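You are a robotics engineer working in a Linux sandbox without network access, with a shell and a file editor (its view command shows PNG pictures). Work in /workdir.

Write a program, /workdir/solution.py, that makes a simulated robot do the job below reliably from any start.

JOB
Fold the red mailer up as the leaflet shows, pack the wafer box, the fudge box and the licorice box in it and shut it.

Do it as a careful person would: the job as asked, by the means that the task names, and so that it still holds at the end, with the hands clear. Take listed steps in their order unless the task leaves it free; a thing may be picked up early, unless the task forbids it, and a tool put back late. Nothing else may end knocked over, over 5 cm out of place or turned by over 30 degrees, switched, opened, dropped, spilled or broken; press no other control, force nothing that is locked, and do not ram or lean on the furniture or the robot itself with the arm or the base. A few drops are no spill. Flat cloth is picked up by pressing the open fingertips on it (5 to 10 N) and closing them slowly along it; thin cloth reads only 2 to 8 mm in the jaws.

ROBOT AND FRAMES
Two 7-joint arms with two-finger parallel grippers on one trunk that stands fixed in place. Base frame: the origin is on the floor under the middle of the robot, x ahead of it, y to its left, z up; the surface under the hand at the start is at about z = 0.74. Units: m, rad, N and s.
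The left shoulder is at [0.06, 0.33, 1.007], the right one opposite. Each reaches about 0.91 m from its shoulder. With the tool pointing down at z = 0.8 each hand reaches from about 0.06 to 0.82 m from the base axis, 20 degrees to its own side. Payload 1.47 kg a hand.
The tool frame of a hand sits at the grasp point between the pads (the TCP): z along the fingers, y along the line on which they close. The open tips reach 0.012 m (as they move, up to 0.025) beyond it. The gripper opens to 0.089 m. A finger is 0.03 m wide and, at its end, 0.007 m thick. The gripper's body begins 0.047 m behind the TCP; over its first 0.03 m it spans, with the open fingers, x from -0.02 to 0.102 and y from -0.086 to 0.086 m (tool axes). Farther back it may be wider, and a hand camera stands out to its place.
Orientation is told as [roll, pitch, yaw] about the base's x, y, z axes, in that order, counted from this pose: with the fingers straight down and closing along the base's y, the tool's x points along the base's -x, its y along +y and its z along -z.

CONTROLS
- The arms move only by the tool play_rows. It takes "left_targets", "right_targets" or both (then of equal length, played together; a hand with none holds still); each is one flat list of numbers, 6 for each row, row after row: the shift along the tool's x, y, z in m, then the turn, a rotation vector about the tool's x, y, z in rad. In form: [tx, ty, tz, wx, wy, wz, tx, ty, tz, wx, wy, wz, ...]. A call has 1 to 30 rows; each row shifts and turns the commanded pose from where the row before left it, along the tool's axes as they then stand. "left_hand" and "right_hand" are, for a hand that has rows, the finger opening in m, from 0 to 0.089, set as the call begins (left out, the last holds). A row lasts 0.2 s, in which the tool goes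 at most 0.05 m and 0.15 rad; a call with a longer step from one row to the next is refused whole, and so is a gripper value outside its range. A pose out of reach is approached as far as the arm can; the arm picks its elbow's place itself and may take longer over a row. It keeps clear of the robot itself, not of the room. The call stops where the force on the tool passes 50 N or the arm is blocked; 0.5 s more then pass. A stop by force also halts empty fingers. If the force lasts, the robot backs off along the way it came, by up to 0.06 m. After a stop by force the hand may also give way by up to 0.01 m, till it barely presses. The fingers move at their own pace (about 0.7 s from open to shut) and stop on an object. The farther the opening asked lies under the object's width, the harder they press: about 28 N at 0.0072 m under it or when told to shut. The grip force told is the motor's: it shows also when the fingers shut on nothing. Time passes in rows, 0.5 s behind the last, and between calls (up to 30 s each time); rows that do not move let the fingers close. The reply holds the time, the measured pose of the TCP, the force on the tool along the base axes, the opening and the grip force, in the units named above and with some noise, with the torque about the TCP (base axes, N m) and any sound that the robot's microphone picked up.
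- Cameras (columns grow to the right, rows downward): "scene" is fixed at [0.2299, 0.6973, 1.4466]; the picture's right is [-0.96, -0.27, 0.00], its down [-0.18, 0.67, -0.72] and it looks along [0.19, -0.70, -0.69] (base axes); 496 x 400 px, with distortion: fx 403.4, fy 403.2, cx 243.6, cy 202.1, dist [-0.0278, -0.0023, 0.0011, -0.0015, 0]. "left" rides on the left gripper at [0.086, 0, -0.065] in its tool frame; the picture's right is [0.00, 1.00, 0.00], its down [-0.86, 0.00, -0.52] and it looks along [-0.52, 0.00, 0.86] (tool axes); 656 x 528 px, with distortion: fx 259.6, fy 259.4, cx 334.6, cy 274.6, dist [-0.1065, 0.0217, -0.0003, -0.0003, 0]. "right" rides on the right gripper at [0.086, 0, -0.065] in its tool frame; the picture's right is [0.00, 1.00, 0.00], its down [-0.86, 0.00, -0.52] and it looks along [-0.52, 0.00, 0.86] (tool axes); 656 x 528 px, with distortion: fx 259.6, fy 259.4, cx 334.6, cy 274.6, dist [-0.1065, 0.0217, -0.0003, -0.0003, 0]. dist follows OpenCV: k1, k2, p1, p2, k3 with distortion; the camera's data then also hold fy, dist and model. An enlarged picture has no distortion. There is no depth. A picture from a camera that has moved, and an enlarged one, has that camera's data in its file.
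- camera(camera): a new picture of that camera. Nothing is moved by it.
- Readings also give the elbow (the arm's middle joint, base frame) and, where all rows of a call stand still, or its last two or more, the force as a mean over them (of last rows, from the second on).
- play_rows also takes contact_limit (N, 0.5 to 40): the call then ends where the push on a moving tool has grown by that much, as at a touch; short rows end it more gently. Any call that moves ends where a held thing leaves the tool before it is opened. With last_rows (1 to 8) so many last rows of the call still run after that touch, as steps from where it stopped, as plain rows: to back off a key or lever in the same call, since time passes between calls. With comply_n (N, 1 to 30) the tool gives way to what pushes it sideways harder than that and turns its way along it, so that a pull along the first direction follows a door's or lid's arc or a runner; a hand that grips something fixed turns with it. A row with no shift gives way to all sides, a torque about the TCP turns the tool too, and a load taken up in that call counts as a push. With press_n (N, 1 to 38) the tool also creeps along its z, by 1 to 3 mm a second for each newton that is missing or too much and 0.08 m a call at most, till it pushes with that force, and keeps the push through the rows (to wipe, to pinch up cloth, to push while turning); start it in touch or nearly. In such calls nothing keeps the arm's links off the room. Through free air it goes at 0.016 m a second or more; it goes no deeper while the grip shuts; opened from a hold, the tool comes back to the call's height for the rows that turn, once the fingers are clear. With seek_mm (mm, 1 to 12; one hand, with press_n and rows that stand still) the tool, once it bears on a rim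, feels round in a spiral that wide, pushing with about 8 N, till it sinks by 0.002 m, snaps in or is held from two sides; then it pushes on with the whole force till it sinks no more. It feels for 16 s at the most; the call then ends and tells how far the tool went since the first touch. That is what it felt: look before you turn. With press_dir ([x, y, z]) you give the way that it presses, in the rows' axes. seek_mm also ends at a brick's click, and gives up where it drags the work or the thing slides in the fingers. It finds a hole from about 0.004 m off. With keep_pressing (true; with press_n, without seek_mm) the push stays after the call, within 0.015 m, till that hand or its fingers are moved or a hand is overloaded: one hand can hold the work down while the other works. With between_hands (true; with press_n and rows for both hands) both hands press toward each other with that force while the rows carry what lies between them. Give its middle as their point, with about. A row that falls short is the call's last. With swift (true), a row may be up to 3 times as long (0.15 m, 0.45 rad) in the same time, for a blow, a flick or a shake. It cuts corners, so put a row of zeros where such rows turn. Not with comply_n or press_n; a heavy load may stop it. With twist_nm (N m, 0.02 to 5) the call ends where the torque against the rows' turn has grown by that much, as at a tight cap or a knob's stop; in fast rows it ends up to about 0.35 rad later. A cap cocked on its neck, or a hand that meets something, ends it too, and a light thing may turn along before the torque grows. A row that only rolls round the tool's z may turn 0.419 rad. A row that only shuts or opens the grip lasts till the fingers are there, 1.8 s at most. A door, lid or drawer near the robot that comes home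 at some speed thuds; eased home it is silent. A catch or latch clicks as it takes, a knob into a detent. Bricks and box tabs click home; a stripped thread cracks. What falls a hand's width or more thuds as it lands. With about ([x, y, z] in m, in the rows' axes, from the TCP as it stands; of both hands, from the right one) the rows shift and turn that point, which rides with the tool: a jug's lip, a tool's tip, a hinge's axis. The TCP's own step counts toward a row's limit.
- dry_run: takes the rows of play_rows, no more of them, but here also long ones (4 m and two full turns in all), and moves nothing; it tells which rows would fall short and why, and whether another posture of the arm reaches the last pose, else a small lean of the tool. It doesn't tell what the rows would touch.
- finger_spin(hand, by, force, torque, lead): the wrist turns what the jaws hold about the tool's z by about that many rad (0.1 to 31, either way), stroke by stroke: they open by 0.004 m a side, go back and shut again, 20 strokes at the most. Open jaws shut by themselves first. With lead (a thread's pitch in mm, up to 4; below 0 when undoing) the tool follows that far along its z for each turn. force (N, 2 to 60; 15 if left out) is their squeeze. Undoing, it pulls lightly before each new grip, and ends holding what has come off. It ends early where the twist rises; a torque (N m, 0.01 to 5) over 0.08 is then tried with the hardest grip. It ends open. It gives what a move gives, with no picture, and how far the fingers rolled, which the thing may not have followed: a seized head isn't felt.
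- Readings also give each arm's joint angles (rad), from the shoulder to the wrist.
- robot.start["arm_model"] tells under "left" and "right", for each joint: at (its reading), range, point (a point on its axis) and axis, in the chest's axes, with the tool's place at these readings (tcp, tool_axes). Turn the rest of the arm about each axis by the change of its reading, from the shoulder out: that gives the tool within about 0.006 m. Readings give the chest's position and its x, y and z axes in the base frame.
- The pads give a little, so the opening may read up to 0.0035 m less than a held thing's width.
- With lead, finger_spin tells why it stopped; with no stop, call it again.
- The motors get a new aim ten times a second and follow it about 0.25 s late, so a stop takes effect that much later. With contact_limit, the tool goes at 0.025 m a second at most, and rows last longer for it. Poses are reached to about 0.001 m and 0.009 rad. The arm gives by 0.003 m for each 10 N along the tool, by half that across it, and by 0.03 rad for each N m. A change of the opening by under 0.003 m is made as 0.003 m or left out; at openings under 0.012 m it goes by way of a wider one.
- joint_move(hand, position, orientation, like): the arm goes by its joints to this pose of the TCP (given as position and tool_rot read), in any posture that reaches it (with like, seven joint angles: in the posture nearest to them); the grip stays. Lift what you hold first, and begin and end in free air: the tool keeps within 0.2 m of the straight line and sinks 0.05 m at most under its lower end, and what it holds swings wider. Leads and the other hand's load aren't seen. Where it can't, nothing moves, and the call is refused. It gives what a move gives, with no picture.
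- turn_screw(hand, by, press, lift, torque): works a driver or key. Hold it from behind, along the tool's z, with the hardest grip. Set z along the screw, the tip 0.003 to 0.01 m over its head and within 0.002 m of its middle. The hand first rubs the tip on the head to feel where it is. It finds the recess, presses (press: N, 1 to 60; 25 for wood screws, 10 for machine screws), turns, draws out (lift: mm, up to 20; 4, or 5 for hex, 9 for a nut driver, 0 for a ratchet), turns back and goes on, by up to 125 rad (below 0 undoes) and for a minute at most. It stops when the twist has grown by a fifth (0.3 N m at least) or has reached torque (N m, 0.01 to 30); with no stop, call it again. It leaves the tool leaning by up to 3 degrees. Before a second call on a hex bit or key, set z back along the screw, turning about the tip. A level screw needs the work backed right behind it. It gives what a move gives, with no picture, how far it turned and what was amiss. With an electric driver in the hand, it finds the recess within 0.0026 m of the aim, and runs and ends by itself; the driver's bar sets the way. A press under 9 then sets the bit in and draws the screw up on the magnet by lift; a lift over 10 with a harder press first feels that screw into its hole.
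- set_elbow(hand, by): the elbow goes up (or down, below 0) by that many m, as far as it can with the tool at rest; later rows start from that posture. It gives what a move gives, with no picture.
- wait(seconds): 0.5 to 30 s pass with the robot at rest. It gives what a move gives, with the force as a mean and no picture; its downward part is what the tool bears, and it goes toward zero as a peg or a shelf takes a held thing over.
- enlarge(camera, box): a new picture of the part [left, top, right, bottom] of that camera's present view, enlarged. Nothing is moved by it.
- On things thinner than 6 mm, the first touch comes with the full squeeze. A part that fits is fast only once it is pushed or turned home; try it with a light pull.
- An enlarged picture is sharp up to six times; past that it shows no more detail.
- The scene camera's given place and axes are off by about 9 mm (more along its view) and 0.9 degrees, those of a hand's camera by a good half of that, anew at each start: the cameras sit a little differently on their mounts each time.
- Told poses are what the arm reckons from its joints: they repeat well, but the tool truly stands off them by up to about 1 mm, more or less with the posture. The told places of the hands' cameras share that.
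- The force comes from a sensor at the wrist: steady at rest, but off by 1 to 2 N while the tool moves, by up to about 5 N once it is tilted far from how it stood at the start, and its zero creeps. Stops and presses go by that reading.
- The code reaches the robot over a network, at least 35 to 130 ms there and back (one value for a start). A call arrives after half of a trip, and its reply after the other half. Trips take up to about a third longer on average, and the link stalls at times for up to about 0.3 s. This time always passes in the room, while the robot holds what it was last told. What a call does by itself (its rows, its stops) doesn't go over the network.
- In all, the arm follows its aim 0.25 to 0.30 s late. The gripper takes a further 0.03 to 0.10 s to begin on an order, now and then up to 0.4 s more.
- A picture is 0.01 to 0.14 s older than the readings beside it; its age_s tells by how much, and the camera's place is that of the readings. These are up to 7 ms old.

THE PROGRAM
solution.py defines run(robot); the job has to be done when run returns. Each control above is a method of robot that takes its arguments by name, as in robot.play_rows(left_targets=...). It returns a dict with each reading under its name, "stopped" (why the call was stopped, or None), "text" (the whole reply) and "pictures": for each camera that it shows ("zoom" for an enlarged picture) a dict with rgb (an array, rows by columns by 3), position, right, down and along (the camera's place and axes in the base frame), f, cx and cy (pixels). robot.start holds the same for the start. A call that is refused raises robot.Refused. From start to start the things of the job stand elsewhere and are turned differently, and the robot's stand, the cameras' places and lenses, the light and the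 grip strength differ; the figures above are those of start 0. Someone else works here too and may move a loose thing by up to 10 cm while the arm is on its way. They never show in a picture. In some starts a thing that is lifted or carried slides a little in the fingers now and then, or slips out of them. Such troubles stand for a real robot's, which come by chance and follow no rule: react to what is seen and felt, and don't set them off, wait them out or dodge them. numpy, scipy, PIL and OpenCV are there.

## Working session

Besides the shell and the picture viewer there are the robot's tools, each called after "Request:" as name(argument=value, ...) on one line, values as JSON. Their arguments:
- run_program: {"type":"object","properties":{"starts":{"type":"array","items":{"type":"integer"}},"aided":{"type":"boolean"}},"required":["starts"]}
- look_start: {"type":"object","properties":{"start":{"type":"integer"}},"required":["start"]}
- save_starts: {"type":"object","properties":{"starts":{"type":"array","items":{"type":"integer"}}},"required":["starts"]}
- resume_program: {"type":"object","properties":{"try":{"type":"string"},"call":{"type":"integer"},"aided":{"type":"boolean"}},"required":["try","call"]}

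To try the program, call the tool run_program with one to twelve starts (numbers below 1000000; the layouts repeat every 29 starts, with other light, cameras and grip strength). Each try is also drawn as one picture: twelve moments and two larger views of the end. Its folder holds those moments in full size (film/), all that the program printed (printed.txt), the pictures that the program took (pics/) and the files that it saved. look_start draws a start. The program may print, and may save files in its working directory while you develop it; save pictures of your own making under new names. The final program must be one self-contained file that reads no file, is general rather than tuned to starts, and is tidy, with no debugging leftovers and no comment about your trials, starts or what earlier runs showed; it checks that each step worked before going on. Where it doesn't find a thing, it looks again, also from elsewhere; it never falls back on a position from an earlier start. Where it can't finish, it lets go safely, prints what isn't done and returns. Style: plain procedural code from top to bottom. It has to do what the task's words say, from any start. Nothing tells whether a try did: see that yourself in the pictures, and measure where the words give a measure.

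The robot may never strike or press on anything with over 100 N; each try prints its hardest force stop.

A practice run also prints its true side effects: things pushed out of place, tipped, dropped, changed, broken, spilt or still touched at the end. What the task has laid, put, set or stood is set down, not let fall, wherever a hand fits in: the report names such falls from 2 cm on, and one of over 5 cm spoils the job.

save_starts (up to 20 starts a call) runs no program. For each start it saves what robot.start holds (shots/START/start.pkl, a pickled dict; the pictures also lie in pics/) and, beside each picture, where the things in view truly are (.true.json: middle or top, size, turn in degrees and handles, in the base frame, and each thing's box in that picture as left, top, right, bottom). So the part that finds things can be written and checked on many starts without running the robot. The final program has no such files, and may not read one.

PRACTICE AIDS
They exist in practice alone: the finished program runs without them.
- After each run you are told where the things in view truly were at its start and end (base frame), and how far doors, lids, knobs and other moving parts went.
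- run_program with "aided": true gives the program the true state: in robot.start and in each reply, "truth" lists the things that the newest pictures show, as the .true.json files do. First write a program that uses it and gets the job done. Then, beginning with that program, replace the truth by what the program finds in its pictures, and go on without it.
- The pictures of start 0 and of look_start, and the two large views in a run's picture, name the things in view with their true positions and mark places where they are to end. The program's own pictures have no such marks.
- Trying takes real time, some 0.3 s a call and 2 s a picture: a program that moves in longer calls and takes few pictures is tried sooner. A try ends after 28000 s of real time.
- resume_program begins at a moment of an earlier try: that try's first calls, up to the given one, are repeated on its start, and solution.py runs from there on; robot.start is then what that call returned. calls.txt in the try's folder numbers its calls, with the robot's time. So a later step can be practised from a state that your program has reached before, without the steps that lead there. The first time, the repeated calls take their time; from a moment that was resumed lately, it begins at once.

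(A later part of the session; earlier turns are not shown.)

```bash
cd /workdir; cat > lib.py <<'EOF'
import numpy as np, cv2, json, pickle, time
from scipy.spatial.transform import Rotation as Rot
from PIL import Image
np.set_printoptions(precision=4, suppress=True, linewidth=200)
R0 = np.diag([-1.0, 1.0, -1.0])
def rot_of(rpy):
    return Rot.from_euler('xyz', rpy).as_matrix() @ R0
def rpy_of(R):
    return Rot.from_matrix(R @ R0.T).as_euler('xyz')
def rv(v): return Rot.from_rotvec(v).as_matrix()
S={}
def init(robot):
    S['robot']=robot; S['st']=robot.start
    for h in ('left','right'): S[h]=meas(h)
def meas(h):
    return np.array(S['st'][h+'_position']), rot_of(S['st'][h+'_tool_rot'])
def rows_for(pose, poses):
    p,R=pose; out=[]
    for q,Q in poses:
        out+=list(R.T@(q-p))+list(Rot.from_matrix(R.T@Q).as_rotvec()); p,R=q,Q
    return [float(x) for x in out]
def interp(a,b,n):
    w=Rot.from_matrix(a[1].T@b[1]).as_rotvec()
    return [(a[0]+(b[0]-a[0])*(i+1)/n, a[1]@rv(w*(i+1)/n)) for i in range(n)]
def nsteps(a,b,step,turn):
    return int(max(1,np.ceil(np.linalg.norm(b[0]-a[0])/step),np.ceil(np.linalg.norm(Rot.from_matrix(a[1].T@b[1]).as_rotvec())/turn)))
def move(step=0.04,turn=0.13,grips={},opts={},**paths):
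    hs=list(paths); n=max(len(paths[h]) for h in hs)
    fine={h:[] for h in hs}; cur={h:S[h] for h in hs}
    for i in range(n):
        nxt={h:paths[h][min(i,len(paths[h])-1)] for h in hs}
        k=max(nsteps(cur[h],nxt[h],step,turn) for h in hs)
        for h in hs: fine[h]+=interp(cur[h],nxt[h],k)
        cur=nxt
    N=len(fine[hs[0]])
    for i in range(0,N,30):
        kw=dict(opts)
        for h in hs:
            kw[h+'_targets']=rows_for(S[h],fine[h][i:i+30])
            if h in grips: kw[h+'_hand']=grips[h]
        r=S['robot'].play_rows(**kw); S['st']=r
        for h in hs: S[h]=fine[h][i:i+30][-1]
        if r['stopped']:
            print('STOPPED',r['stopped'])
            for h in hs: S[h]=meas(h)
            break
        head=r['text'].split('\nt: ')[0]
        if not head.startswith('t: '): print('TEXT',head[:400])
    return r
def show(h,tag=''):
    p,R=meas(h); st=S['st']
    print(tag,h,'p',p,'err',(p-S[h][0])*1000,'rerr',Rot.from_matrix(R@S[h][1].T).as_rotvec(),'F',st[h+'_ft_force'],'w',st[h+'_gripper_width'],'t',st['t'])
def wait(s=0.5):
    S['st']=S['robot'].wait(seconds=s); return S['st']
def truth(r=None):
    r=r or S['st']
    return {t['name'].replace('red mailer ',''):t for t in r.get('truth',[])}
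def angles(r=None):
    return {k:t['now'] for k,t in truth(r).items() if 'now' in t}
def snap(cam):
    r=S['robot'].camera(camera=cam); S['st']=r; return r
EOF
cat lib.py > solution.py; cat >> solution.py <<'EOF'
def run(robot):
    init(robot)
    P=np.array([0.42,-0.10,0.80])
    h='left'
    move(right=[(np.array([0.35,-0.35,1.05]),rot_of([0,0,0]))])
    P=np.array([0.42,0.37,0.80])
    for g in (0.089,0.05,0.02,0.0):
        move(left=[(P,rot_of([0,0,0]))],grips={h:g}); show(h,'above')
        wait(); show(h,'wait')
        move(left=[(P-[0,0,0.025],rot_of([0,0,0]))])
        r=move(left=[(P-[0,0,0.06],rot_of([0,0,0]))],step=0.002,opts=dict(contact_limit=2)); show(h,'touch g=%g'%g)
        if g==0.089: print(r['text'])
        wait(); show(h,'wait')
        for k in range(3):
            move(left=[(S[h][0]-[0,0,0.001],S[h][1])]); wait(); show(h,'press')
    for rpy in ([0.3,0,0],[0.6,0,0],[0.9,0,0],[0,0.3,0],[0,-0.3,0],[0,-0.6,0]):
        move(left=[(P,rot_of(rpy))]); wait(); show(h,'above')
        move(left=[(P-[0,0,0.025],rot_of(rpy))])
        r=move(left=[(P-[0,0,0.06],rot_of(rpy))],step=0.002,opts=dict(contact_limit=2)); wait(); show(h,'touch %s'%rpy)
        move(left=[(P,rot_of(rpy))])
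    # view of the left gripper from the right camera
    move(left=[(np.array([0.45,0.10,0.90]),rot_of([0,0,0]))])
    move(right=[(np.array([0.45,-0.20,0.92]),rot_of([0,0,np.pi/2])@rv([0,-0.9,0]))]); show('right')
    snap('right')
    move(left=[(np.array([0.45,0.10,0.90]),rot_of([0,0,np.pi/2]))]); snap('right')
    move(left=[(np.array([0.45,0.10,0.90]),rot_of([0,0,np.pi/2]))],grips={h:0.089}); wait(1); snap('right')
    move(left=[(np.array([0.45,0.10,0.90]),rot_of([0,0,0]))]); snap('right')
EOF
```

```text
(no output)
```

Request:
run_program(starts=[4], aided=true)

```text
start 4: the program ran to its end; ended at 118 s after 91 calls; force stops 0; side effects: none; picture: runs/005_start4/film.png
truly, at the start (base frame, m): red mailer middle [0.41, 0.077, 0.741], turned -91.0 degrees; wafer box middle [0.384, -0.244, 0.758], turned 83.0 degrees; red mailer inside top [0.414, 0.077, 0.743], turned -91.0 degrees; fudge box middle [0.469, -0.247, 0.759], turned 88.0 degrees; licorice box middle [0.554, -0.25, 0.758], turned 93.0 degrees; red mailer back wall middle [0.493, 0.075, 0.741], turned to -0.0 degrees (shut 90.0, open 0.0); treat board middle [0.469, -0.247, 0.744], turned 88.0 degrees; red mailer left back ear middle [0.495, 0.187, 0.741], turned to 0.0 degrees (shut 90.0, open 0.0); red mailer left outer wall middle [0.413, 0.202, 0.741], turned to -0.0 degrees (shut 90.0, open 0.0); red mailer lid middle [0.575, 0.073, 0.741], turned to -0.0 degrees (shut 90.0, open 0.0); red mailer front wall middle [0.328, 0.079, 0.741], turned to 0.0 degrees (shut 90.0, open 0.0); red mailer right back ear middle [0.489, -0.038, 0.741], turned to 0.0 degrees (shut 90.0, open 0.0); red mailer right outer wall middle [0.407, -0.048, 0.741], turned to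 -0.0 degrees (shut 90.0, open 0.0); red mailer left wall top middle [0.414, 0.237, 0.741], turned to -0.0 degrees (shut 90.0, open 0.0); red mailer left lid wing middle [0.577, 0.178, 0.741], turned to 0.0 degrees (shut 90.0, open 0.0); red mailer left front ear middle [0.331, 0.191, 0.741], turned to -0.0 degrees (shut 90.0, open 0.0)
truly, at the end (base frame, m): red mailer middle [0.41, 0.077, 0.741], turned -91.0 degrees; wafer box middle [0.384, -0.244, 0.758], turned 83.0 degrees; red mailer inside top [0.414, 0.077, 0.743], turned -91.0 degrees; fudge box middle [0.469, -0.247, 0.759], turned 88.0 degrees; licorice box middle [0.554, -0.25, 0.758], turned 93.0 degrees; red mailer back wall middle [0.493, 0.075, 0.741], turned to -0.0 degrees (shut 90.0, open 0.0); treat board middle [0.469, -0.247, 0.744], turned 88.0 degrees; red mailer left back ear middle [0.495, 0.187, 0.741], turned to 0.0 degrees (shut 90.0, open 0.0); red mailer left outer wall middle [0.413, 0.202, 0.741], turned to -0.0 degrees (shut 90.0, open 0.0); red mailer right inner wall middle [0.406, -0.117, 0.741], turned to -0.0 degrees (shut 90.0, open 0.0); red mailer front wall middle [0.328, 0.079, 0.741], turned to 0.0 degrees (shut 90.0, open 0.0); red mailer lid middle [0.575, 0.073, 0.741], turned to -0.0 degrees (shut 90.0, open 0.0); red mailer left wall top middle [0.414, 0.237, 0.741], turned to -0.0 degrees (shut 90.0, open 0.0); red mailer right back ear middle [0.489, -0.038, 0.741], turned to 0.0 degrees (shut 90.0, open 0.0); red mailer right wall top middle [0.406, -0.083, 0.741], turned to -0.0 degrees (shut 90.0, open 0.0); red mailer left lid wing middle [0.577, 0.178, 0.741], turned to 0.0 degrees (shut 90.0, open 0.0)
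truly, parts that move: red mailer back wall turns from 90 (shut) to 0 (open) degrees: -0 at the start, -0 to -0 on the way, -0 at the end; red mailer left back ear turns from 90 (shut) to 0 (open) degrees: 0 at the start, 0 to 0 on the way, 0 at the end; red mailer left outer wall turns from 90 (shut) to 0 (open) degrees: -0 at the start, -0 to -0 on the way, -0 at the end; red mailer lid turns from 90 (shut) to 0 (open) degrees: -0 at the start, -0 to -0 on the way, -0 at the end; red mailer front wall turns from 90 (shut) to 0 (open) degrees: 0 at the start, 0 to 0 on the way, 0 at the end; red mailer right back ear turns from 90 (shut) to 0 (open) degrees: 0 at the start, 0 to 0 on the way, 0 at the end; red mailer right outer wall turns from 90 (shut) to 0 (open) degrees: -0 at the start, -0 to -0 on the way, -0 at the end; red mailer left wall top turns from 90 (shut) to 0 (open) degrees: -0 at the start, -0 to -0 on the way, -0 at the end
  0.   ] F [-0.4, 0.1, 0.2] w 0.0 t 57.9
STOPPED stopped in row 7 (left hand): the force on the tool changed by as much as was asked; the commanded pose now lies on the row's line, as far along as the tool got
touch [0.3, 0, 0] left p [0.42   0.3701 0.7645] err [-0.1  0.   0. ] rerr [-0.     0.     0.002] F [-0.6, -0.1, 0.6] w 0.0 t 62.1
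above left p [0.4197 0.3698 0.8001] err [-0.3 -0.2  0.1] rerr [-0.001 -0.002  0.002] F [-0.5, 0.0, 0.3] w 0.0 t 65.4
STOPPED stopped in row 8 (left hand): the force on the tool changed by as much as was asked; the commanded pose now lies on the row's line, as far along as the tool got
touch [0.6, 0, 0] left p [0.4201 0.3701 0.7627] err [ 0.  -0.1  0. ] rerr [0. 0. 0.] F [-0.4, 0.0, 0.8] w 0.0 t 69.8
above left p [0.4198 0.3694 0.8001] err [-0.2 -0.6  0.1] rerr [-0.     0.001 -0.   ] F [-0.3, -0.3, 0.6] w 0.0 t 73.0
STOPPED stopped in row 9 (left hand): the force on the tool changed by as much as was asked; the commanded pose now lies on the row's line, as far along as the tool got
touch [0.9, 0, 0] left p [0.4199 0.3693 0.7604] err [-0.1  0.1  0. ] rerr [0. 0. 0.] F [-0.4, -0.2, 0.8] w 0.0 t 77.6
above left p [0.4199 0.3699 0.7998] err [-0.1 -0.1 -0.2] rerr [-0.0029 -0.002  -0.0051] F [-0.5, 0.4, 0.3] w 0.0 t 82.2
STOPPED stopped in row 6 (left hand): the force on the tool changed by as much as was asked; the commanded pose now lies on the row's line, as far along as the tool got
touch [0, 0.3, 0] left p [0.4203 0.3707 0.7679] err [-0.1 -0.1  0. ] rerr [-0.0019  0.      0.0006] F [-0.2, 0.4, 0.5] w 0.0 t 86.0
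above left p [0.4196 0.3692 0.7999] err [-0.4 -0.8 -0.1] rerr [0.0048 0.002  0.0035] F [-0.4, 0.2, 0.2] w 0.0 t 90.1
STOPPED stopped in row 5 (left hand): the force on the tool changed by as much as was asked; the commanded pose now lies on the row's line, as far along as the tool got
touch [0, -0.3, 0] left p [0.4194 0.3694 0.7675] err [ 0.5 -0.1 -0.2] rerr [0. 0. 0.] F [-1.4, -0.2, 1.7] w 0.0 t 93.8
above left p [0.4205 0.3698 0.7998] err [ 0.5 -0.2 -0.2] rerr [ 0.     0.005 -0.003] F [-0.5, 0.3, 0.0] w 0.0 t 97.2
STOPPED stopped in row 5 (left hand): the force on the tool changed by as much as was asked; the commanded pose now lies on the row's line, as far along as the tool got
touch [0, -0.6, 0] left p [0.4207 0.3698 0.7687] err [ 0.  -0.1  0. ] rerr [0. 0. 0.] F [-0.2, 0.2, 0.3] w 0.0 t 100.9
 right p [ 0.4493 -0.1995  0.9189] err [-0.7  0.5 -1.1] rerr [0.004  0.0025 0.0053] F [2.3, -1.1, -1.5] w 0.0888 t 108.0
```

```bash
cd /workdir; grep -v "^left_\|^right_\|^chest" runs/005_start4/printed.txt | cut -c1-190 | head -50; ls runs/005_start4/pics; cat > mont.py <<'EOF'
import sys, numpy as np
from PIL import Image, ImageDraw
# usage: mont.py out cols scale files...
out,cols,sc=sys.argv[1],int(sys.argv[2]),float(sys.argv[3]); fs=sys.argv[4:]
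ims=[Image.open(f).convert('RGB') for f in fs]
w=int(max(i.width for i in ims)*sc); h=int(max(i.height for i in ims)*sc)
rows=(len(ims)+cols-1)//cols
M=Image.new('RGB',(w*cols,h*rows))
for k,(im,f) in enumerate(zip(ims,fs)):
    s=min(w/im.width,h/im.height); im=im.resize((int(im.width*s),int(im.height*s)),Image.LANCZOS)
    ImageDraw.Draw(im).text((3,3),f.split('/')[-1],fill=(0,255,255))
    M.paste(im,((k%cols)*w,(k//cols)*h))
M.save(out)
EOF
python3 mont.py tmp/m.png 2 1 $(ls runs/005_start4/pics/*right.png | tail -4)
```

```text
above left p [0.4197 0.369  0.8   ] err [-0.3 -1.   0. ] rerr [-0.002  0.002  0.   ] F [-0.2, 0.1, 0.3] w 0.0888 t 4.1
wait left p [0.4199 0.3691 0.8001] err [-0.1 -0.9  0.1] rerr [0.    0.    0.002] F [0.0, 0.2, -0.1] w 0.0888 t 5.2
STOPPED stopped in row 14 (left hand): the force on the tool changed by as much as was asked; the commanded pose now lies on the row's line, as far along as the tool got
touch g=0.089 left p [0.4199 0.3693 0.7521] err [0. 0. 0.] rerr [0. 0. 0.] F [-0.1, 0.4, 0.6] w 0.0888 t 9.5
t: 9.5
left joints allow a turn about the tool's z of: [0.524, -6.283]
stopped in row 14 (left hand): the force on the tool changed by as much as was asked; the commanded pose now lies on the row's line, as far along as the tool got
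wait left p [0.4198 0.3692 0.7521] err [-0.1 -0.1  0. ] rerr [0. 0. 0.] F [0.0, 0.5, 0.4] w 0.0888 t 10.6
press left p [0.4198 0.3693 0.7521] err [-0.1  0.   1. ] rerr [0. 0. 0.] F [-1.6, 0.3, 4.1] w 0.0888 t 12.6
press left p [0.4198 0.3692 0.7521] err [-0.1 -0.1  2. ] rerr [0. 0. 0.] F [-3.1, 0.4, 7.9] w 0.0892 t 14.7
press left p [0.4198 0.3692 0.752 ] err [-0.1 -0.1  2.9] rerr [ 0.     0.    -0.002] F [-4.5, 0.5, 11.7] w 0.0892 t 16.7
above left p [0.4197 0.3703 0.8004] err [-0.3  0.3  0.4] rerr [ 0.001  0.    -0.   ] F [-0.3, 0.1, -0.1] w 0.0496 t 17.8
wait left p [0.4201 0.3704 0.8005] err [0.1 0.4 0.5] rerr [ 0.  0. -0.] F [-0.3, 0.1, -0.1] w 0.0496 t 18.9
STOPPED stopped in row 9 (left hand): the force on the tool changed by as much as was asked; the commanded pose now lies on the row's line, as far along as the tool got
touch g=0.05 left p [0.4201 0.3695 0.7628] err [0. 0. 0.] rerr [0. 0. 0.] F [-0.3, 0.6, 0.9] w 0.0496 t 22.2
wait left p [0.4201 0.3696 0.7628] err [0.  0.1 0. ] rerr [ 0.    -0.002  0.   ] F [-0.3, 0.2, 0.0] w 0.0496 t 23.4
press left p [0.4201 0.3696 0.7628] err [0.  0.1 1. ] rerr [ 0.    -0.002  0.   ] F [-1.6, 0.5, 3.5] w 0.0496 t 25.4
press left p [0.4201 0.3695 0.7627] err [0.  0.  1.9] rerr [ 0.    -0.002  0.   ] F [-3.0, 0.1, 7.2] w 0.05 t 27.4
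press left p [0.4201 0.3694 0.7626] err [ 0.  -0.1  2.8] rerr [ 0.002 -0.    -0.   ] F [-4.4, 0.2, 10.7] w 0.0503 t 29.4
above left p [0.4201 0.3705 0.8002] err [0.1 0.5 0.2] rerr [ 0.003 -0.002  0.   ] F [-0.3, 0.3, -0.1] w 0.02 t 31.1
wait left p [0.4201 0.3705 0.8002] err [0.1 0.5 0.2] rerr [ 0.003 -0.002  0.   ] F [-0.2, 0.2, 0.0] w 0.02 t 32.2
STOPPED stopped in row 7 (left hand): the force on the tool changed by as much as was asked; the commanded pose now lies on the row's line, as far along as the tool got
touch g=0.02 left p [0.4202 0.3701 0.7652] err [0. 0. 0.] rerr [0. 0. 0.] F [0.1, 0.2, 0.5] w 0.02 t 35.3
wait left p [0.42   0.3702 0.7652] err [-0.2  0.1  0. ] rerr [ 0.001 -0.     0.   ] F [0.0, 0.2, 0.5] w 0.02 t 36.4
press left p [0.4201 0.3702 0.7651] err [-0.1  0.1  0.9] rerr [ 0.     0.002 -0.   ] F [-1.5, 0.4, 3.7] w 0.02 t 38.4
press left p [0.4201 0.3701 0.7651] err [-0.1  0.   1.9] rerr [ 0.     0.002 -0.   ] F [-2.9, 0.3, 7.5] w 0.02 t 40.4
press left p [0.4201 0.3701 0.7651] err [-0.1  0.   2.9] rerr [ 0.     0.002 -0.   ] F [-4.5, 0.4, 11.0] w 0.02 t 42.5
above left p [0.4196 0.3708 0.8   ] err [-0.4  0.8  0. ] rerr [ 0.002  0.    -0.   ] F [-0.4, 0.1, -0.1] w 0.0 t 43.9
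wait left p [0.4196 0.3708 0.8   ] err [-0.4  0.8  0. ] rerr [ 0.002  0.    -0.   ] F [-0.2, 0.2, -0.1] w 0.0 t 45.0
STOPPED stopped in row 8 (left hand): the force on the tool changed by as much as was asked; the commanded pose now lies on the row's line, as far along as the tool got
touch g=0 left p [0.4201 0.3706 0.7642] err [0. 0. 0.] rerr [0. 0. 0.] F [-0.4, 0.4, 0.4] w 0.0 t 48.0
wait left p [0.42   0.3705 0.7642] err [-0.1 -0.1  0. ] rerr [0. 0. 0.] F [-0.4, 0.1, 0.1] w 0.0 t 49.2
press left p [0.42   0.3705 0.7642] err [-0.1 -0.1  1. ] rerr [0. 0. 0.] F [-1.9, 0.1, 3.9] w 0.0 t 51.5
press left p [0.42   0.3705 0.7642] err [-0.1 -0.1  2. ] rerr [0. 0. 0.] F [-3.6, 0.5, 7.6] w 0.0 t 53.5
press left p [0.4201 0.3705 0.7642] err [ 0.  -0.1  3. ] rerr [0.002 0.    0.   ] F [-5.1, 0.6, 11.3] w 0.0 t 55.5
above left p [0.42   0.3701 0.8003] err [0.  0.1 0.3] rerr [-0.004  0.001  0.   ] F [-0.4, 0.1, 0.2] w 0.0 t 57.9
STOPPED stopped in row 7 (left hand): the force on the tool changed by as much as was asked; the commanded pose now lies on the row's line, as far along as the tool got
touch [0.3, 0, 0] left p [0.42   0.3701 0.7645] err [-0.1  0.   0. ] rerr [-0.     0.     0.002] F [-0.6, -0.1, 0.6] w 0.0 t 62.1
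above left p [0.4197 0.3698 0.8001] err [-0.3 -0.2  0.1] rerr [-0.001 -0.002  0.002] F [-0.5, 0.0, 0.3] w 0.0 t 65.4
STOPPED stopped in row 8 (left hand): the force on the tool changed by as much as was asked; the commanded pose now lies on the row's line, as far along as the tool got
touch [0.6, 0, 0] left p [0.4201 0.3701 0.7627] err [ 0.  -0.1  0. ] rerr [0. 0. 0.] F [-0.4, 0.0, 0.8] w 0.0 t 69.8
above left p [0.4198 0.3694 0.8001] err [-0.2 -0.6  0.1] rerr [-0.     0.001 -0.   ] F [-0.3, -0.3, 0.6] w 0.0 t 73.0
STOPPED stopped in row 9 (left hand): the force on the tool changed by as much as was asked; the commanded pose now lies on the row's line, as far along as the tool got
touch [0.9, 0, 0] left p [0.4199 0.3693 0.7604] err [-0.1  0.1  0. ] rerr [0. 0. 0.] F [-0.4, -0.2, 0.8] w 0.0 t 77.6
above left p [0.4199 0.3699 0.7998] err [-0.1 -0.1 -0.2] rerr [-0.0029 -0.002  -0.0051] F [-0.5, 0.4, 0.3] w 0.0 t 82.2
STOPPED stopped in row 6 (left hand): the force on the tool changed by as much as was asked; the commanded pose now lies on the row's line, as far along as the tool got
touch [0, 0.3, 0] left p [0.4203 0.3707 0.7679] err [-0.1 -0.1  0. ] rerr [-0.0019  0.      0.0006] F [-0.2, 0.4, 0.5] w 0.0 t 86.0
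above left p [0.4196 0.3692 0.7999] err [-0.4 -0.8 -0.1] rerr [0.0048 0.002  0.0035] F [-0.4, 0.2, 0.2] w 0.0 t 90.1
STOPPED stopped in row 5 (left hand): the force on the tool changed by as much as was asked; the commanded pose now lies on the row's line, as far along as the tool got
touch [0, -0.3, 0] left p [0.4194 0.3694 0.7675] err [ 0.5 -0.1 -0.2] rerr [0. 0. 0.] F [-1.4, -0.2, 1.7] w 0.0 t 93.8
000_left.json
000_left.png
000_right.json
000_right.png
000_scene.json
000_scene.png
103_right.json
103_right.png
105_right.json
105_right.png
109_right.json
109_right.png
111_right.json
111_right.png
```

View /workdir/tmp/m.png

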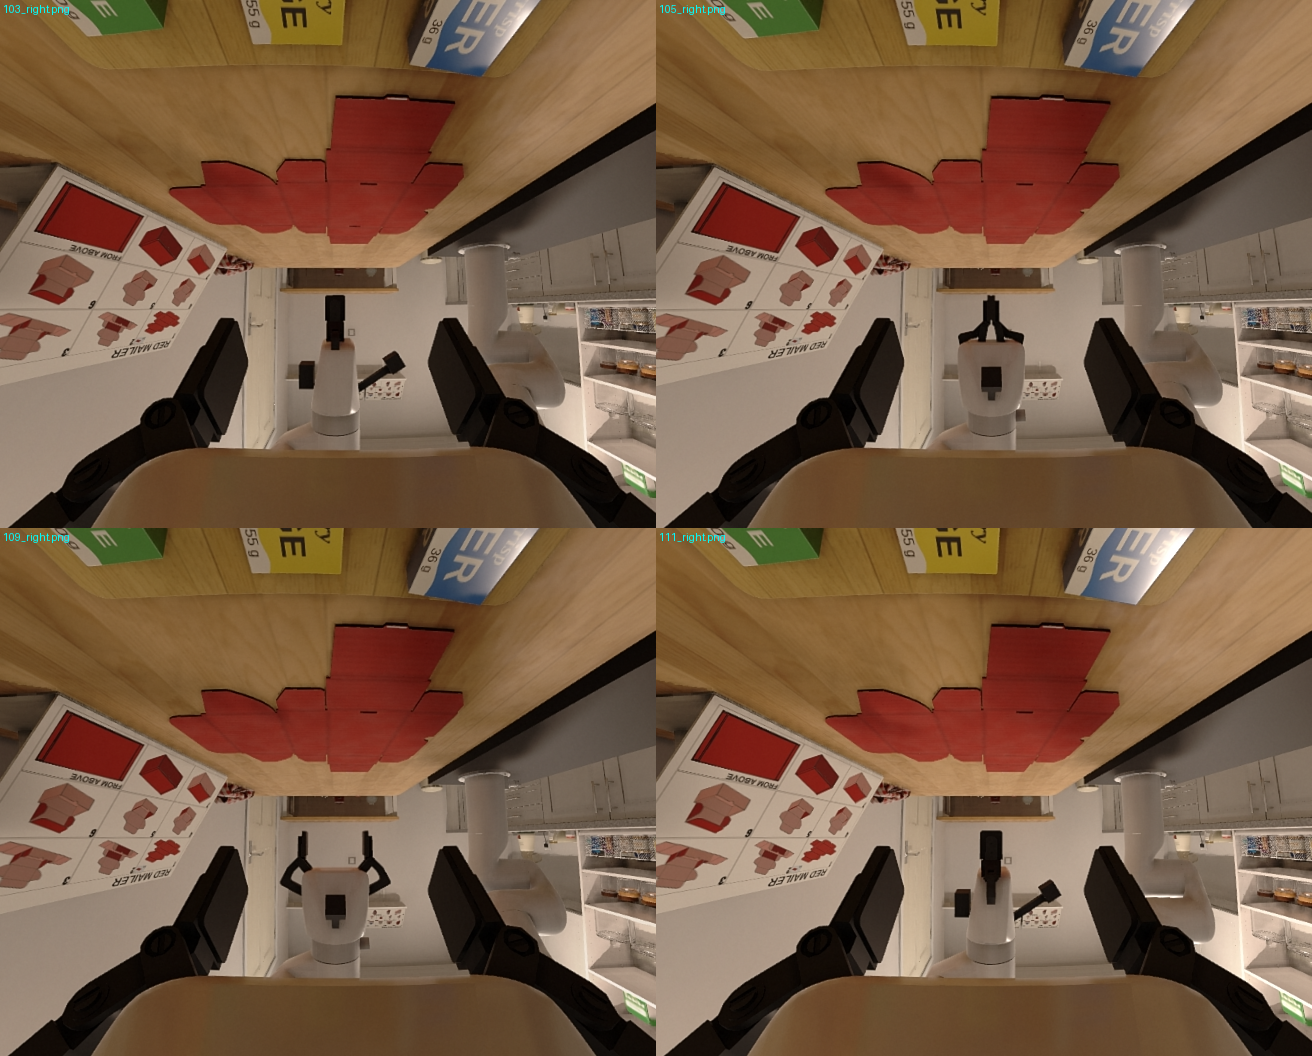

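```bash
cd /workdir
cat lib.py > solution.py; cat >> solution.py <<'EOF'
def run(robot):
    init(robot); h='left'
    move(right=[(np.array([0.35,-0.35,1.05]),rot_of([0,0,0]))])
    P=np.array([0.45,0.10,0.93])
    move(left=[(P,rot_of([0,0,0]))],grips={h:0})
    move(right=[(np.array([0.45,-0.22,1.05]),rot_of([0,0,np.pi/2])@rv([0,-1.03,0]))]); show('right')
    def z():
        wait(1); r=snap('right'); pic=r['pictures']['right']
        def px(p):
            d=p-pic['position']; return np.array([d@pic['right'],d@pic['down']])/(d@pic['along'])*pic['f']+[pic['cx'],pic['cy']]
        c=px(P+[0,0,0.09]); r=robot.enlarge(camera='right',box=[int(c[0]-120),int(c[1]-96),int(c[0]+120),int(c[1]+96)])
        c=px(P+[0,0,0.01]); r=robot.enlarge(camera='right',box=[int(c[0]-55),int(c[1]-44),int(c[0]+55),int(c[1]+44)])
        show('left')
    z()
    move(left=[(P,rot_of([0,0,np.pi/2]))]); z()
    move(left=[(P,rot_of([0,0,np.pi/2]))],grips={h:0.089}); z()
    move(left=[(P,rot_of([0,0,np.pi/2]))],grips={h:0.045}); z()
    move(right=[(np.array([0.35,-0.35,1.05]),rot_of([0,0,0]))])
    move(left=[(np.array([0.50,0.077,0.98]),rot_of([0,0.54,0]))],grips={h:0.089}); wait(1); snap('left')
    move(left=[(np.array([0.56,0.077,0.98]),rot_of([0,0.2,0]))],grips={h:0.089}); wait(1); snap('left')
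    move(left=[(np.array([0.43,0.20,0.86]),rot_of([0,0.3,0]))],grips={h:0.089}); wait(1); snap('left')
    move(left=[(np.array([0.62,0.13,0.86]),rot_of([0,0.3,0]))],grips={h:0.089}); wait(1); snap('left')
EOF
```

```text
(no output)
```

Request:
run_program(starts=[4], aided=true)

```text
start 4: the program crashed; ended at 8 s after 7 calls; force stops 0; side effects: none; picture: runs/006_start4/film.png
truly, at the start (base frame, m): red mailer middle [0.41, 0.077, 0.741], turned -91.0 degrees; wafer box middle [0.384, -0.244, 0.758], turned 83.0 degrees; red mailer inside top [0.414, 0.077, 0.743], turned -91.0 degrees; fudge box middle [0.469, -0.247, 0.759], turned 88.0 degrees; licorice box middle [0.554, -0.25, 0.758], turned 93.0 degrees; red mailer back wall middle [0.493, 0.075, 0.741], turned to -0.0 degrees (shut 90.0, open 0.0); treat board middle [0.469, -0.247, 0.744], turned 88.0 degrees; red mailer left back ear middle [0.495, 0.187, 0.741], turned to 0.0 degrees (shut 90.0, open 0.0); red mailer left outer wall middle [0.413, 0.202, 0.741], turned to -0.0 degrees (shut 90.0, open 0.0); red mailer lid middle [0.575, 0.073, 0.741], turned to -0.0 degrees (shut 90.0, open 0.0); red mailer front wall middle [0.328, 0.079, 0.741], turned to 0.0 degrees (shut 90.0, open 0.0); red mailer right back ear middle [0.489, -0.038, 0.741], turned to 0.0 degrees (shut 90.0, open 0.0); red mailer right outer wall middle [0.407, -0.048, 0.741], turned to -0.0 degrees (shut 90.0, open 0.0); red mailer left wall top middle [0.414, 0.237, 0.741], turned to -0.0 degrees (shut 90.0, open 0.0); red mailer left lid wing middle [0.577, 0.178, 0.741], turned to 0.0 degrees (shut 90.0, open 0.0); red mailer left front ear middle [0.331, 0.191, 0.741], turned to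 -0.0 degrees (shut 90.0, open 0.0)
truly, at the end (base frame, m): red mailer middle [0.41, 0.077, 0.741], turned -91.0 degrees; wafer box middle [0.384, -0.244, 0.758], turned 83.0 degrees; red mailer inside top [0.414, 0.077, 0.743], turned -91.0 degrees; fudge box middle [0.469, -0.247, 0.759], turned 88.0 degrees; licorice box middle [0.554, -0.25, 0.758], turned 93.0 degrees; red mailer back wall middle [0.493, 0.075, 0.741], turned to -0.0 degrees (shut 90.0, open 0.0); red mailer left back ear middle [0.495, 0.187, 0.741], turned to 0.0 degrees (shut 90.0, open 0.0); red mailer left outer wall middle [0.413, 0.202, 0.741], turned to -0.0 degrees (shut 90.0, open 0.0); red mailer front wall middle [0.328, 0.079, 0.741], turned to 0.0 degrees (shut 90.0, open 0.0); red mailer lid middle [0.575, 0.073, 0.741], turned to -0.0 degrees (shut 90.0, open 0.0); red mailer left wall top middle [0.414, 0.237, 0.741], turned to -0.0 degrees (shut 90.0, open 0.0); red mailer right back ear middle [0.489, -0.038, 0.741], turned to 0.0 degrees (shut 90.0, open 0.0); red mailer left lid wing middle [0.577, 0.178, 0.741], turned to 0.0 degrees (shut 90.0, open 0.0); red mailer left front ear middle [0.331, 0.191, 0.741], turned to -0.0 degrees (shut 90.0, open 0.0); red mailer right outer wall middle [0.407, -0.048, 0.741], turned to -0.0 degrees (shut 90.0, open 0.0); red mailer left inner wall middle [0.415, 0.271, 0.741], turned to -0.0 degrees (shut 90.0, open 0.0)
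truly, parts that move: red mailer back wall turns from 90 (shut) to 0 (open) degrees: -0 at the start, -0 to -0 on the way, -0 at the end; red mailer left back ear turns from 90 (shut) to 0 (open) degrees: 0 at the start, 0 to 0 on the way, 0 at the end; red mailer left outer wall turns from 90 (shut) to 0 (open) degrees: -0 at the start, -0 to -0 on the way, -0 at the end; red mailer lid turns from 90 (shut) to 0 (open) degrees: -0 at the start, -0 to -0 on the way, -0 at the end; red mailer front wall turns from 90 (shut) to 0 (open) degrees: 0 at the start, 0 to 0 on the way, 0 at the end; red mailer right back ear turns from 90 (shut) to 0 (open) degrees: 0 at the start, 0 to 0 on the way, 0 at the end; red mailer right outer wall turns from 90 (shut) to 0 (open) degrees: -0 at the start, -0 to -0 on the way, -0 at the end; red mailer left wall top turns from 90 (shut) to 0 (open) degrees: -0 at the start, -0 to -0 on the way, -0 at the end
 right p [ 0.4496 -0.22    1.0497] err [-0.4  0.  -0.3] rerr [ 0.002  -0.001  -0.0035] F [2.6, -0.3, -1.9] w 0.0888 t 6.0
Traceback (most recent call last):
  File "solution.py", line 75, in run
    z()
    ~^^
  File "solution.py", line 74, in z
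    show('left')
    ~~~~^^^^^^^^
  File "solution.py", line 51, in show
    p,R=meas(h); st=S['st']
        ~~~~^^^
  File "solution.py", line 16, in meas
    return np.array(S['st'][h+'_position']), rot_of(S['st'][h+'_tool_rot'])
                    ~~~~~~~^^^^^^^^^^^^^^^
KeyError: 'left_position'
```

```bash
cd /workdir; sed -i "s/r=S\['robot'\].camera(camera=cam); S\['st'\]=r; return r/r=S['robot'].camera(camera=cam); S['pic']=r; return r/" lib.py solution.py; tail -3 lib.py
```

```text
    return {k:t['now'] for k,t in truth(r).items() if 'now' in t}
def snap(cam):
    r=S['robot'].camera(camera=cam); S['pic']=r; return r
```

Request:
run_program(starts=[4], aided=true)

```text
start 4: the program ran to its end; ended at 40 s after 35 calls; force stops 0; side effects: none; picture: runs/007_start4/film.png
truly, at the start (base frame, m): red mailer middle [0.41, 0.077, 0.741], turned -91.0 degrees; wafer box middle [0.384, -0.244, 0.758], turned 83.0 degrees; red mailer inside top [0.414, 0.077, 0.743], turned -91.0 degrees; fudge box middle [0.469, -0.247, 0.759], turned 88.0 degrees; licorice box middle [0.554, -0.25, 0.758], turned 93.0 degrees; red mailer back wall middle [0.493, 0.075, 0.741], turned to -0.0 degrees (shut 90.0, open 0.0); treat board middle [0.469, -0.247, 0.744], turned 88.0 degrees; red mailer left back ear middle [0.495, 0.187, 0.741], turned to 0.0 degrees (shut 90.0, open 0.0); red mailer left outer wall middle [0.413, 0.202, 0.741], turned to -0.0 degrees (shut 90.0, open 0.0); red mailer lid middle [0.575, 0.073, 0.741], turned to -0.0 degrees (shut 90.0, open 0.0); red mailer front wall middle [0.328, 0.079, 0.741], turned to 0.0 degrees (shut 90.0, open 0.0); red mailer right back ear middle [0.489, -0.038, 0.741], turned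 to 0.0 degrees (shut 90.0, open 0.0); red mailer right outer wall middle [0.407, -0.048, 0.741], turned to -0.0 degrees (shut 90.0, open 0.0); red mailer left wall top middle [0.414, 0.237, 0.741], turned to -0.0 degrees (shut 90.0, open 0.0); red mailer left lid wing middle [0.577, 0.178, 0.741], turned to 0.0 degrees (shut 90.0, open 0.0); red mailer left front ear middle [0.331, 0.191, 0.741], turned to -0.0 degrees (shut 90.0, open 0.0)
truly, at the end (base frame, m): red mailer middle [0.41, 0.077, 0.741], turned -91.0 degrees; wafer box middle [0.384, -0.244, 0.758], turned 83.0 degrees; red mailer inside top [0.414, 0.077, 0.743], turned -91.0 degrees; fudge box middle [0.469, -0.247, 0.759], turned 88.0 degrees; licorice box middle [0.554, -0.25, 0.758], turned 93.0 degrees; red mailer left lid wing middle [0.577, 0.178, 0.741], turned to 0.0 degrees (shut 90.0, open 0.0); red mailer tuck flap middle [0.652, 0.071, 0.741], turned to -0.0 degrees (shut 90.0, open 0.0); red mailer lid middle [0.575, 0.073, 0.741], turned to -0.0 degrees (shut 90.0, open 0.0); red mailer back wall middle [0.493, 0.075, 0.741], turned to -0.0 degrees (shut 90.0, open 0.0); red mailer left back ear middle [0.495, 0.187, 0.741], turned to 0.0 degrees (shut 90.0, open 0.0); red mailer right lid wing middle [0.572, -0.032, 0.741], turned to 0.0 degrees (shut 90.0, open 0.0); mailer leaflet middle [0.84, 0.137, 0.873], turned -87.0 degrees; red mailer right back ear middle [0.489, -0.038, 0.741], turned to 0.0 degrees (shut 90.0, open 0.0); red mailer left outer wall middle [0.413, 0.202, 0.741], turned to -0.0 degrees (shut 90.0, open 0.0); red mailer left wall top middle [0.414, 0.237, 0.741], turned to -0.0 degrees (shut 90.0, open 0.0); red mailer left inner wall middle [0.415, 0.271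, 0.741], turned to -0.0 degrees (shut 90.0, open 0.0)
truly, parts that move: red mailer back wall turns from 90 (shut) to 0 (open) degrees: -0 at the start, -0 to -0 on the way, -0 at the end; red mailer left back ear turns from 90 (shut) to 0 (open) degrees: 0 at the start, 0 to 0 on the way, 0 at the end; red mailer left outer wall turns from 90 (shut) to 0 (open) degrees: -0 at the start, -0 to -0 on the way, -0 at the end; red mailer lid turns from 90 (shut) to 0 (open) degrees: -0 at the start, -0 to -0 on the way, -0 at the end; red mailer front wall turns from 90 (shut) to 0 (open) degrees: 0 at the start, 0 to 0 on the way, 0 at the end; red mailer right back ear turns from 90 (shut) to 0 (open) degrees: 0 at the start, 0 to 0 on the way, 0 at the end; red mailer right outer wall turns from 90 (shut) to 0 (open) degrees: -0 at the start, -0 to -0 on the way, -0 at the end; red mailer left wall top turns from 90 (shut) to 0 (open) degrees: -0 at the start, -0 to -0 on the way, -0 at the end
 right p [ 0.4496 -0.22    1.0497] err [-0.4  0.  -0.3] rerr [ 0.002  -0.001  -0.0035] F [2.6, -0.3, -1.9] w 0.0888 t 6.0
 left p [0.45   0.1    0.9296] err [ 0.   0.  -0.4] rerr [0.    0.002 0.   ] F [-0.5, 0.1, 0.0] w 0.0 t 7.7
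 left p [0.45   0.1001 0.9296] err [ 0.   0.1 -0.4] rerr [-0.      0.002   0.0012] F [-0.3, 0.3, -0.2] w 0.0 t 13.1
 left p [0.45   0.1001 0.9296] err [ 0.   0.1 -0.4] rerr [-0.      0.002   0.0012] F [-0.3, 0.2, -0.2] w 0.0888 t 17.0
 left p [0.45   0.1001 0.9296] err [ 0.   0.1 -0.4] rerr [-0.      0.002   0.0012] F [-0.3, 0.3, -0.1] w 0.0448 t 20.4
```

```bash
cd /workdir; ls runs/007_start4/pics/*.png | tr '\n' ' '; cat > vis.py <<'EOF'
import numpy as np, cv2, json
from PIL import Image
def load(f):
    c=json.load(open(f.replace('.png','.json')))
    c={k:(np.array(v) if isinstance(v,list) else v) for k,v in c.items()}
    c['rgb']=np.array(Image.open(f).convert('RGB')); return c
def project(pic,P):
    d=np.asarray(P,float)-pic['position']
    z=d@pic['along']; x=d@pic['right']/z; y=d@pic['down']/z
    if pic.get('dist') is not None:
        k1,k2,p1,p2,k3=pic['dist']; r2=x*x+y*y; g=1+k1*r2+k2*r2*r2+k3*r2**3
        x,y=x*g+2*p1*x*y+p2*(r2+2*x*x), y*g+p1*(r2+2*y*y)+2*p2*x*y
    return np.stack([x*pic['f']+pic['cx'], y*pic.get('fy',pic['f'])+pic['cy']],-1)
def rectify(pic,o,ex,ey,xr,yr,res):
    xs=np.arange(xr[0],xr[1],res); ys=np.arange(yr[0],yr[1],res)
    P=o+xs[None,:,None]*ex+ys[:,None,None]*ey
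    uv=project(pic,P).astype(np.float32)
    return cv2.remap(pic['rgb'],uv[...,0],uv[...,1],cv2.INTER_CUBIC)
def grid(im,xr,yr,res,step):
    im=im.copy(); ov=im.copy()
    for x in np.arange(np.ceil(xr[0]/step)*step,xr[1],step):
        i=int(round((x-xr[0])/res)); cv2.line(ov,(i,0),(i,im.shape[0]),(0,255,255),1)
    for y in np.arange(np.ceil(yr[0]/step)*step,yr[1],step):
        j=int(round((y-yr[0])/res)); cv2.line(ov,(0,j),(im.shape[1],j),(0,255,255),1)
    im=cv2.addWeighted(im,0.75,ov,0.25,0)
    for x in np.arange(np.ceil(xr[0]/step)*step,xr[1],step):
        cv2.putText(im,'%d'%round(x*1000),(int((x-xr[0])/res)-8,10),0,0.33,(0,255,255),1)
    for y in np.arange(np.ceil(yr[0]/step)*step,yr[1],step):
        cv2.putText(im,'%d'%round(y*1000),(0,int((y-yr[0])/res)+3),0,0.33,(0,255,255),1)
    return im
EOF
python3 - <<'EOF'
from vis import *
import glob
fs=sorted(glob.glob('runs/007_start4/pics/*zoom.png'))
P=np.array([0.45,0.1,0.9296])
big=[];sm=[]
for k,f in enumerate(fs):
    pic=load(f); pic['rgb']=(255*(pic['rgb']/255.)**0.55).astype(np.uint8)
    if k%2==0:
        xr,yr,res=(-0.12,0.12),(-0.22,0.04),0.0005
        big.append(grid(rectify(pic,P,np.array([-1,0,0.]),np.array([0,0,-1.]),xr,yr,res),xr,yr,res,0.02))
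    else:
        xr,yr,res=(-0.06,0.06),(-0.065,0.035),0.00025
        sm.append(grid(rectify(pic,P,np.array([-1,0,0.]),np.array([0,0,-1.]),xr,yr,res),xr,yr,res,0.01))
Image.fromarray(np.vstack([np.hstack(big),np.hstack(sm)])).save('tmp/m.png')
EOF
```

```text
runs/007_start4/pics/000_left.png runs/007_start4/pics/000_right.png runs/007_start4/pics/000_scene.png runs/007_start4/pics/006_right.png runs/007_start4/pics/007_zoom.png runs/007_start4/pics/008_zoom.png runs/007_start4/pics/012_right.png runs/007_start4/pics/013_zoom.png runs/007_start4/pics/014_zoom.png runs/007_start4/pics/018_right.png runs/007_start4/pics/019_zoom.png runs/007_start4/pics/020_zoom.png runs/007_start4/pics/023_right.png runs/007_start4/pics/024_zoom.png runs/007_start4/pics/025_zoom.png runs/007_start4/pics/030_left.png runs/007_start4/pics/034_left.png runs/007_start4/pics/038_left.png runs/007_start4/pics/042_left.png 
```

View /workdir/tmp/m.png

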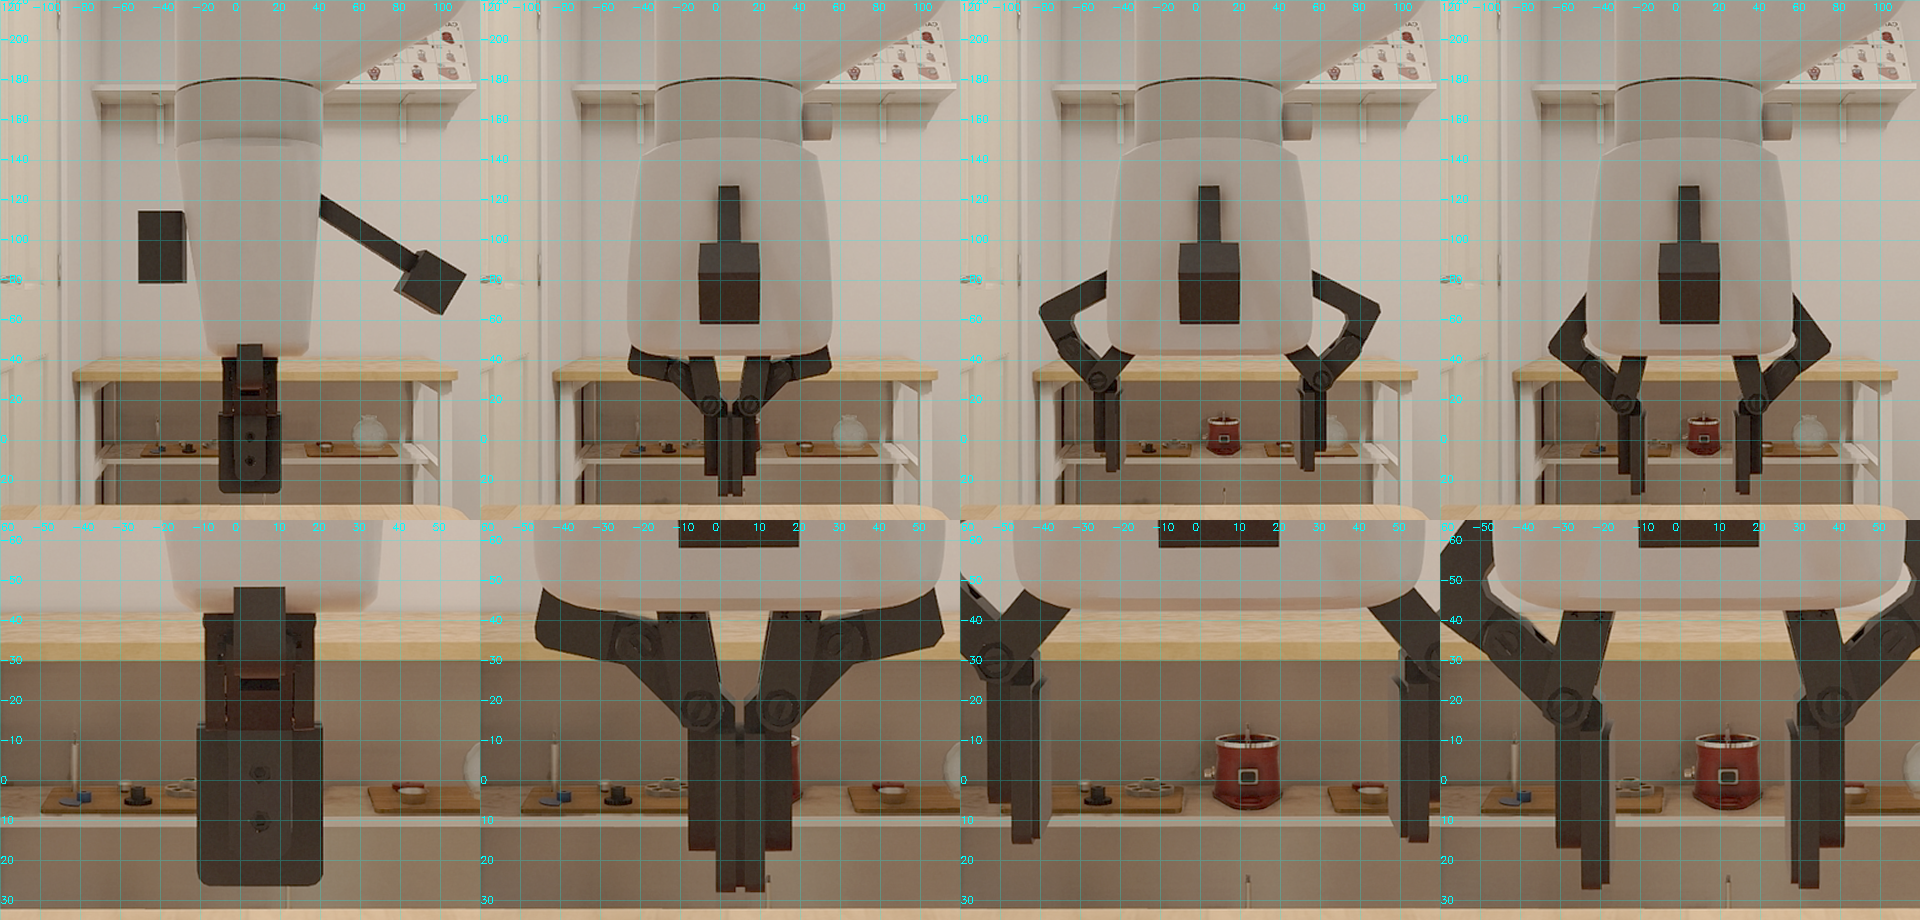

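```bash
cd /workdir
python3 - <<'EOF'
from vis import *
a=np.radians(-1.3); ex=np.array([np.cos(a),np.sin(a),0]); ey=np.array([-np.sin(a),np.cos(a),0])
o=np.array([0.41,0.077,0.743])
p1=load('runs/007_start4/pics/038_left.png'); p2=load('runs/007_start4/pics/042_left.png')
xr,yr,res=(-0.04,0.24),(-0.125,0.125),0.0003
A=grid(rectify(p1,o,ey,ex,xr,yr,res),xr,yr,res,0.01)
xr,yr=(-0.10,0.16),(0.04,0.29)
B=grid(rectify(p2,o,ey,ex,xr,yr,res),xr,yr,res,0.01)
n=min(len(A),len(B))
Image.fromarray(np.hstack([A[:n],B[:n]])).save('tmp/m.png')
EOF
```

```text
(no output)
```

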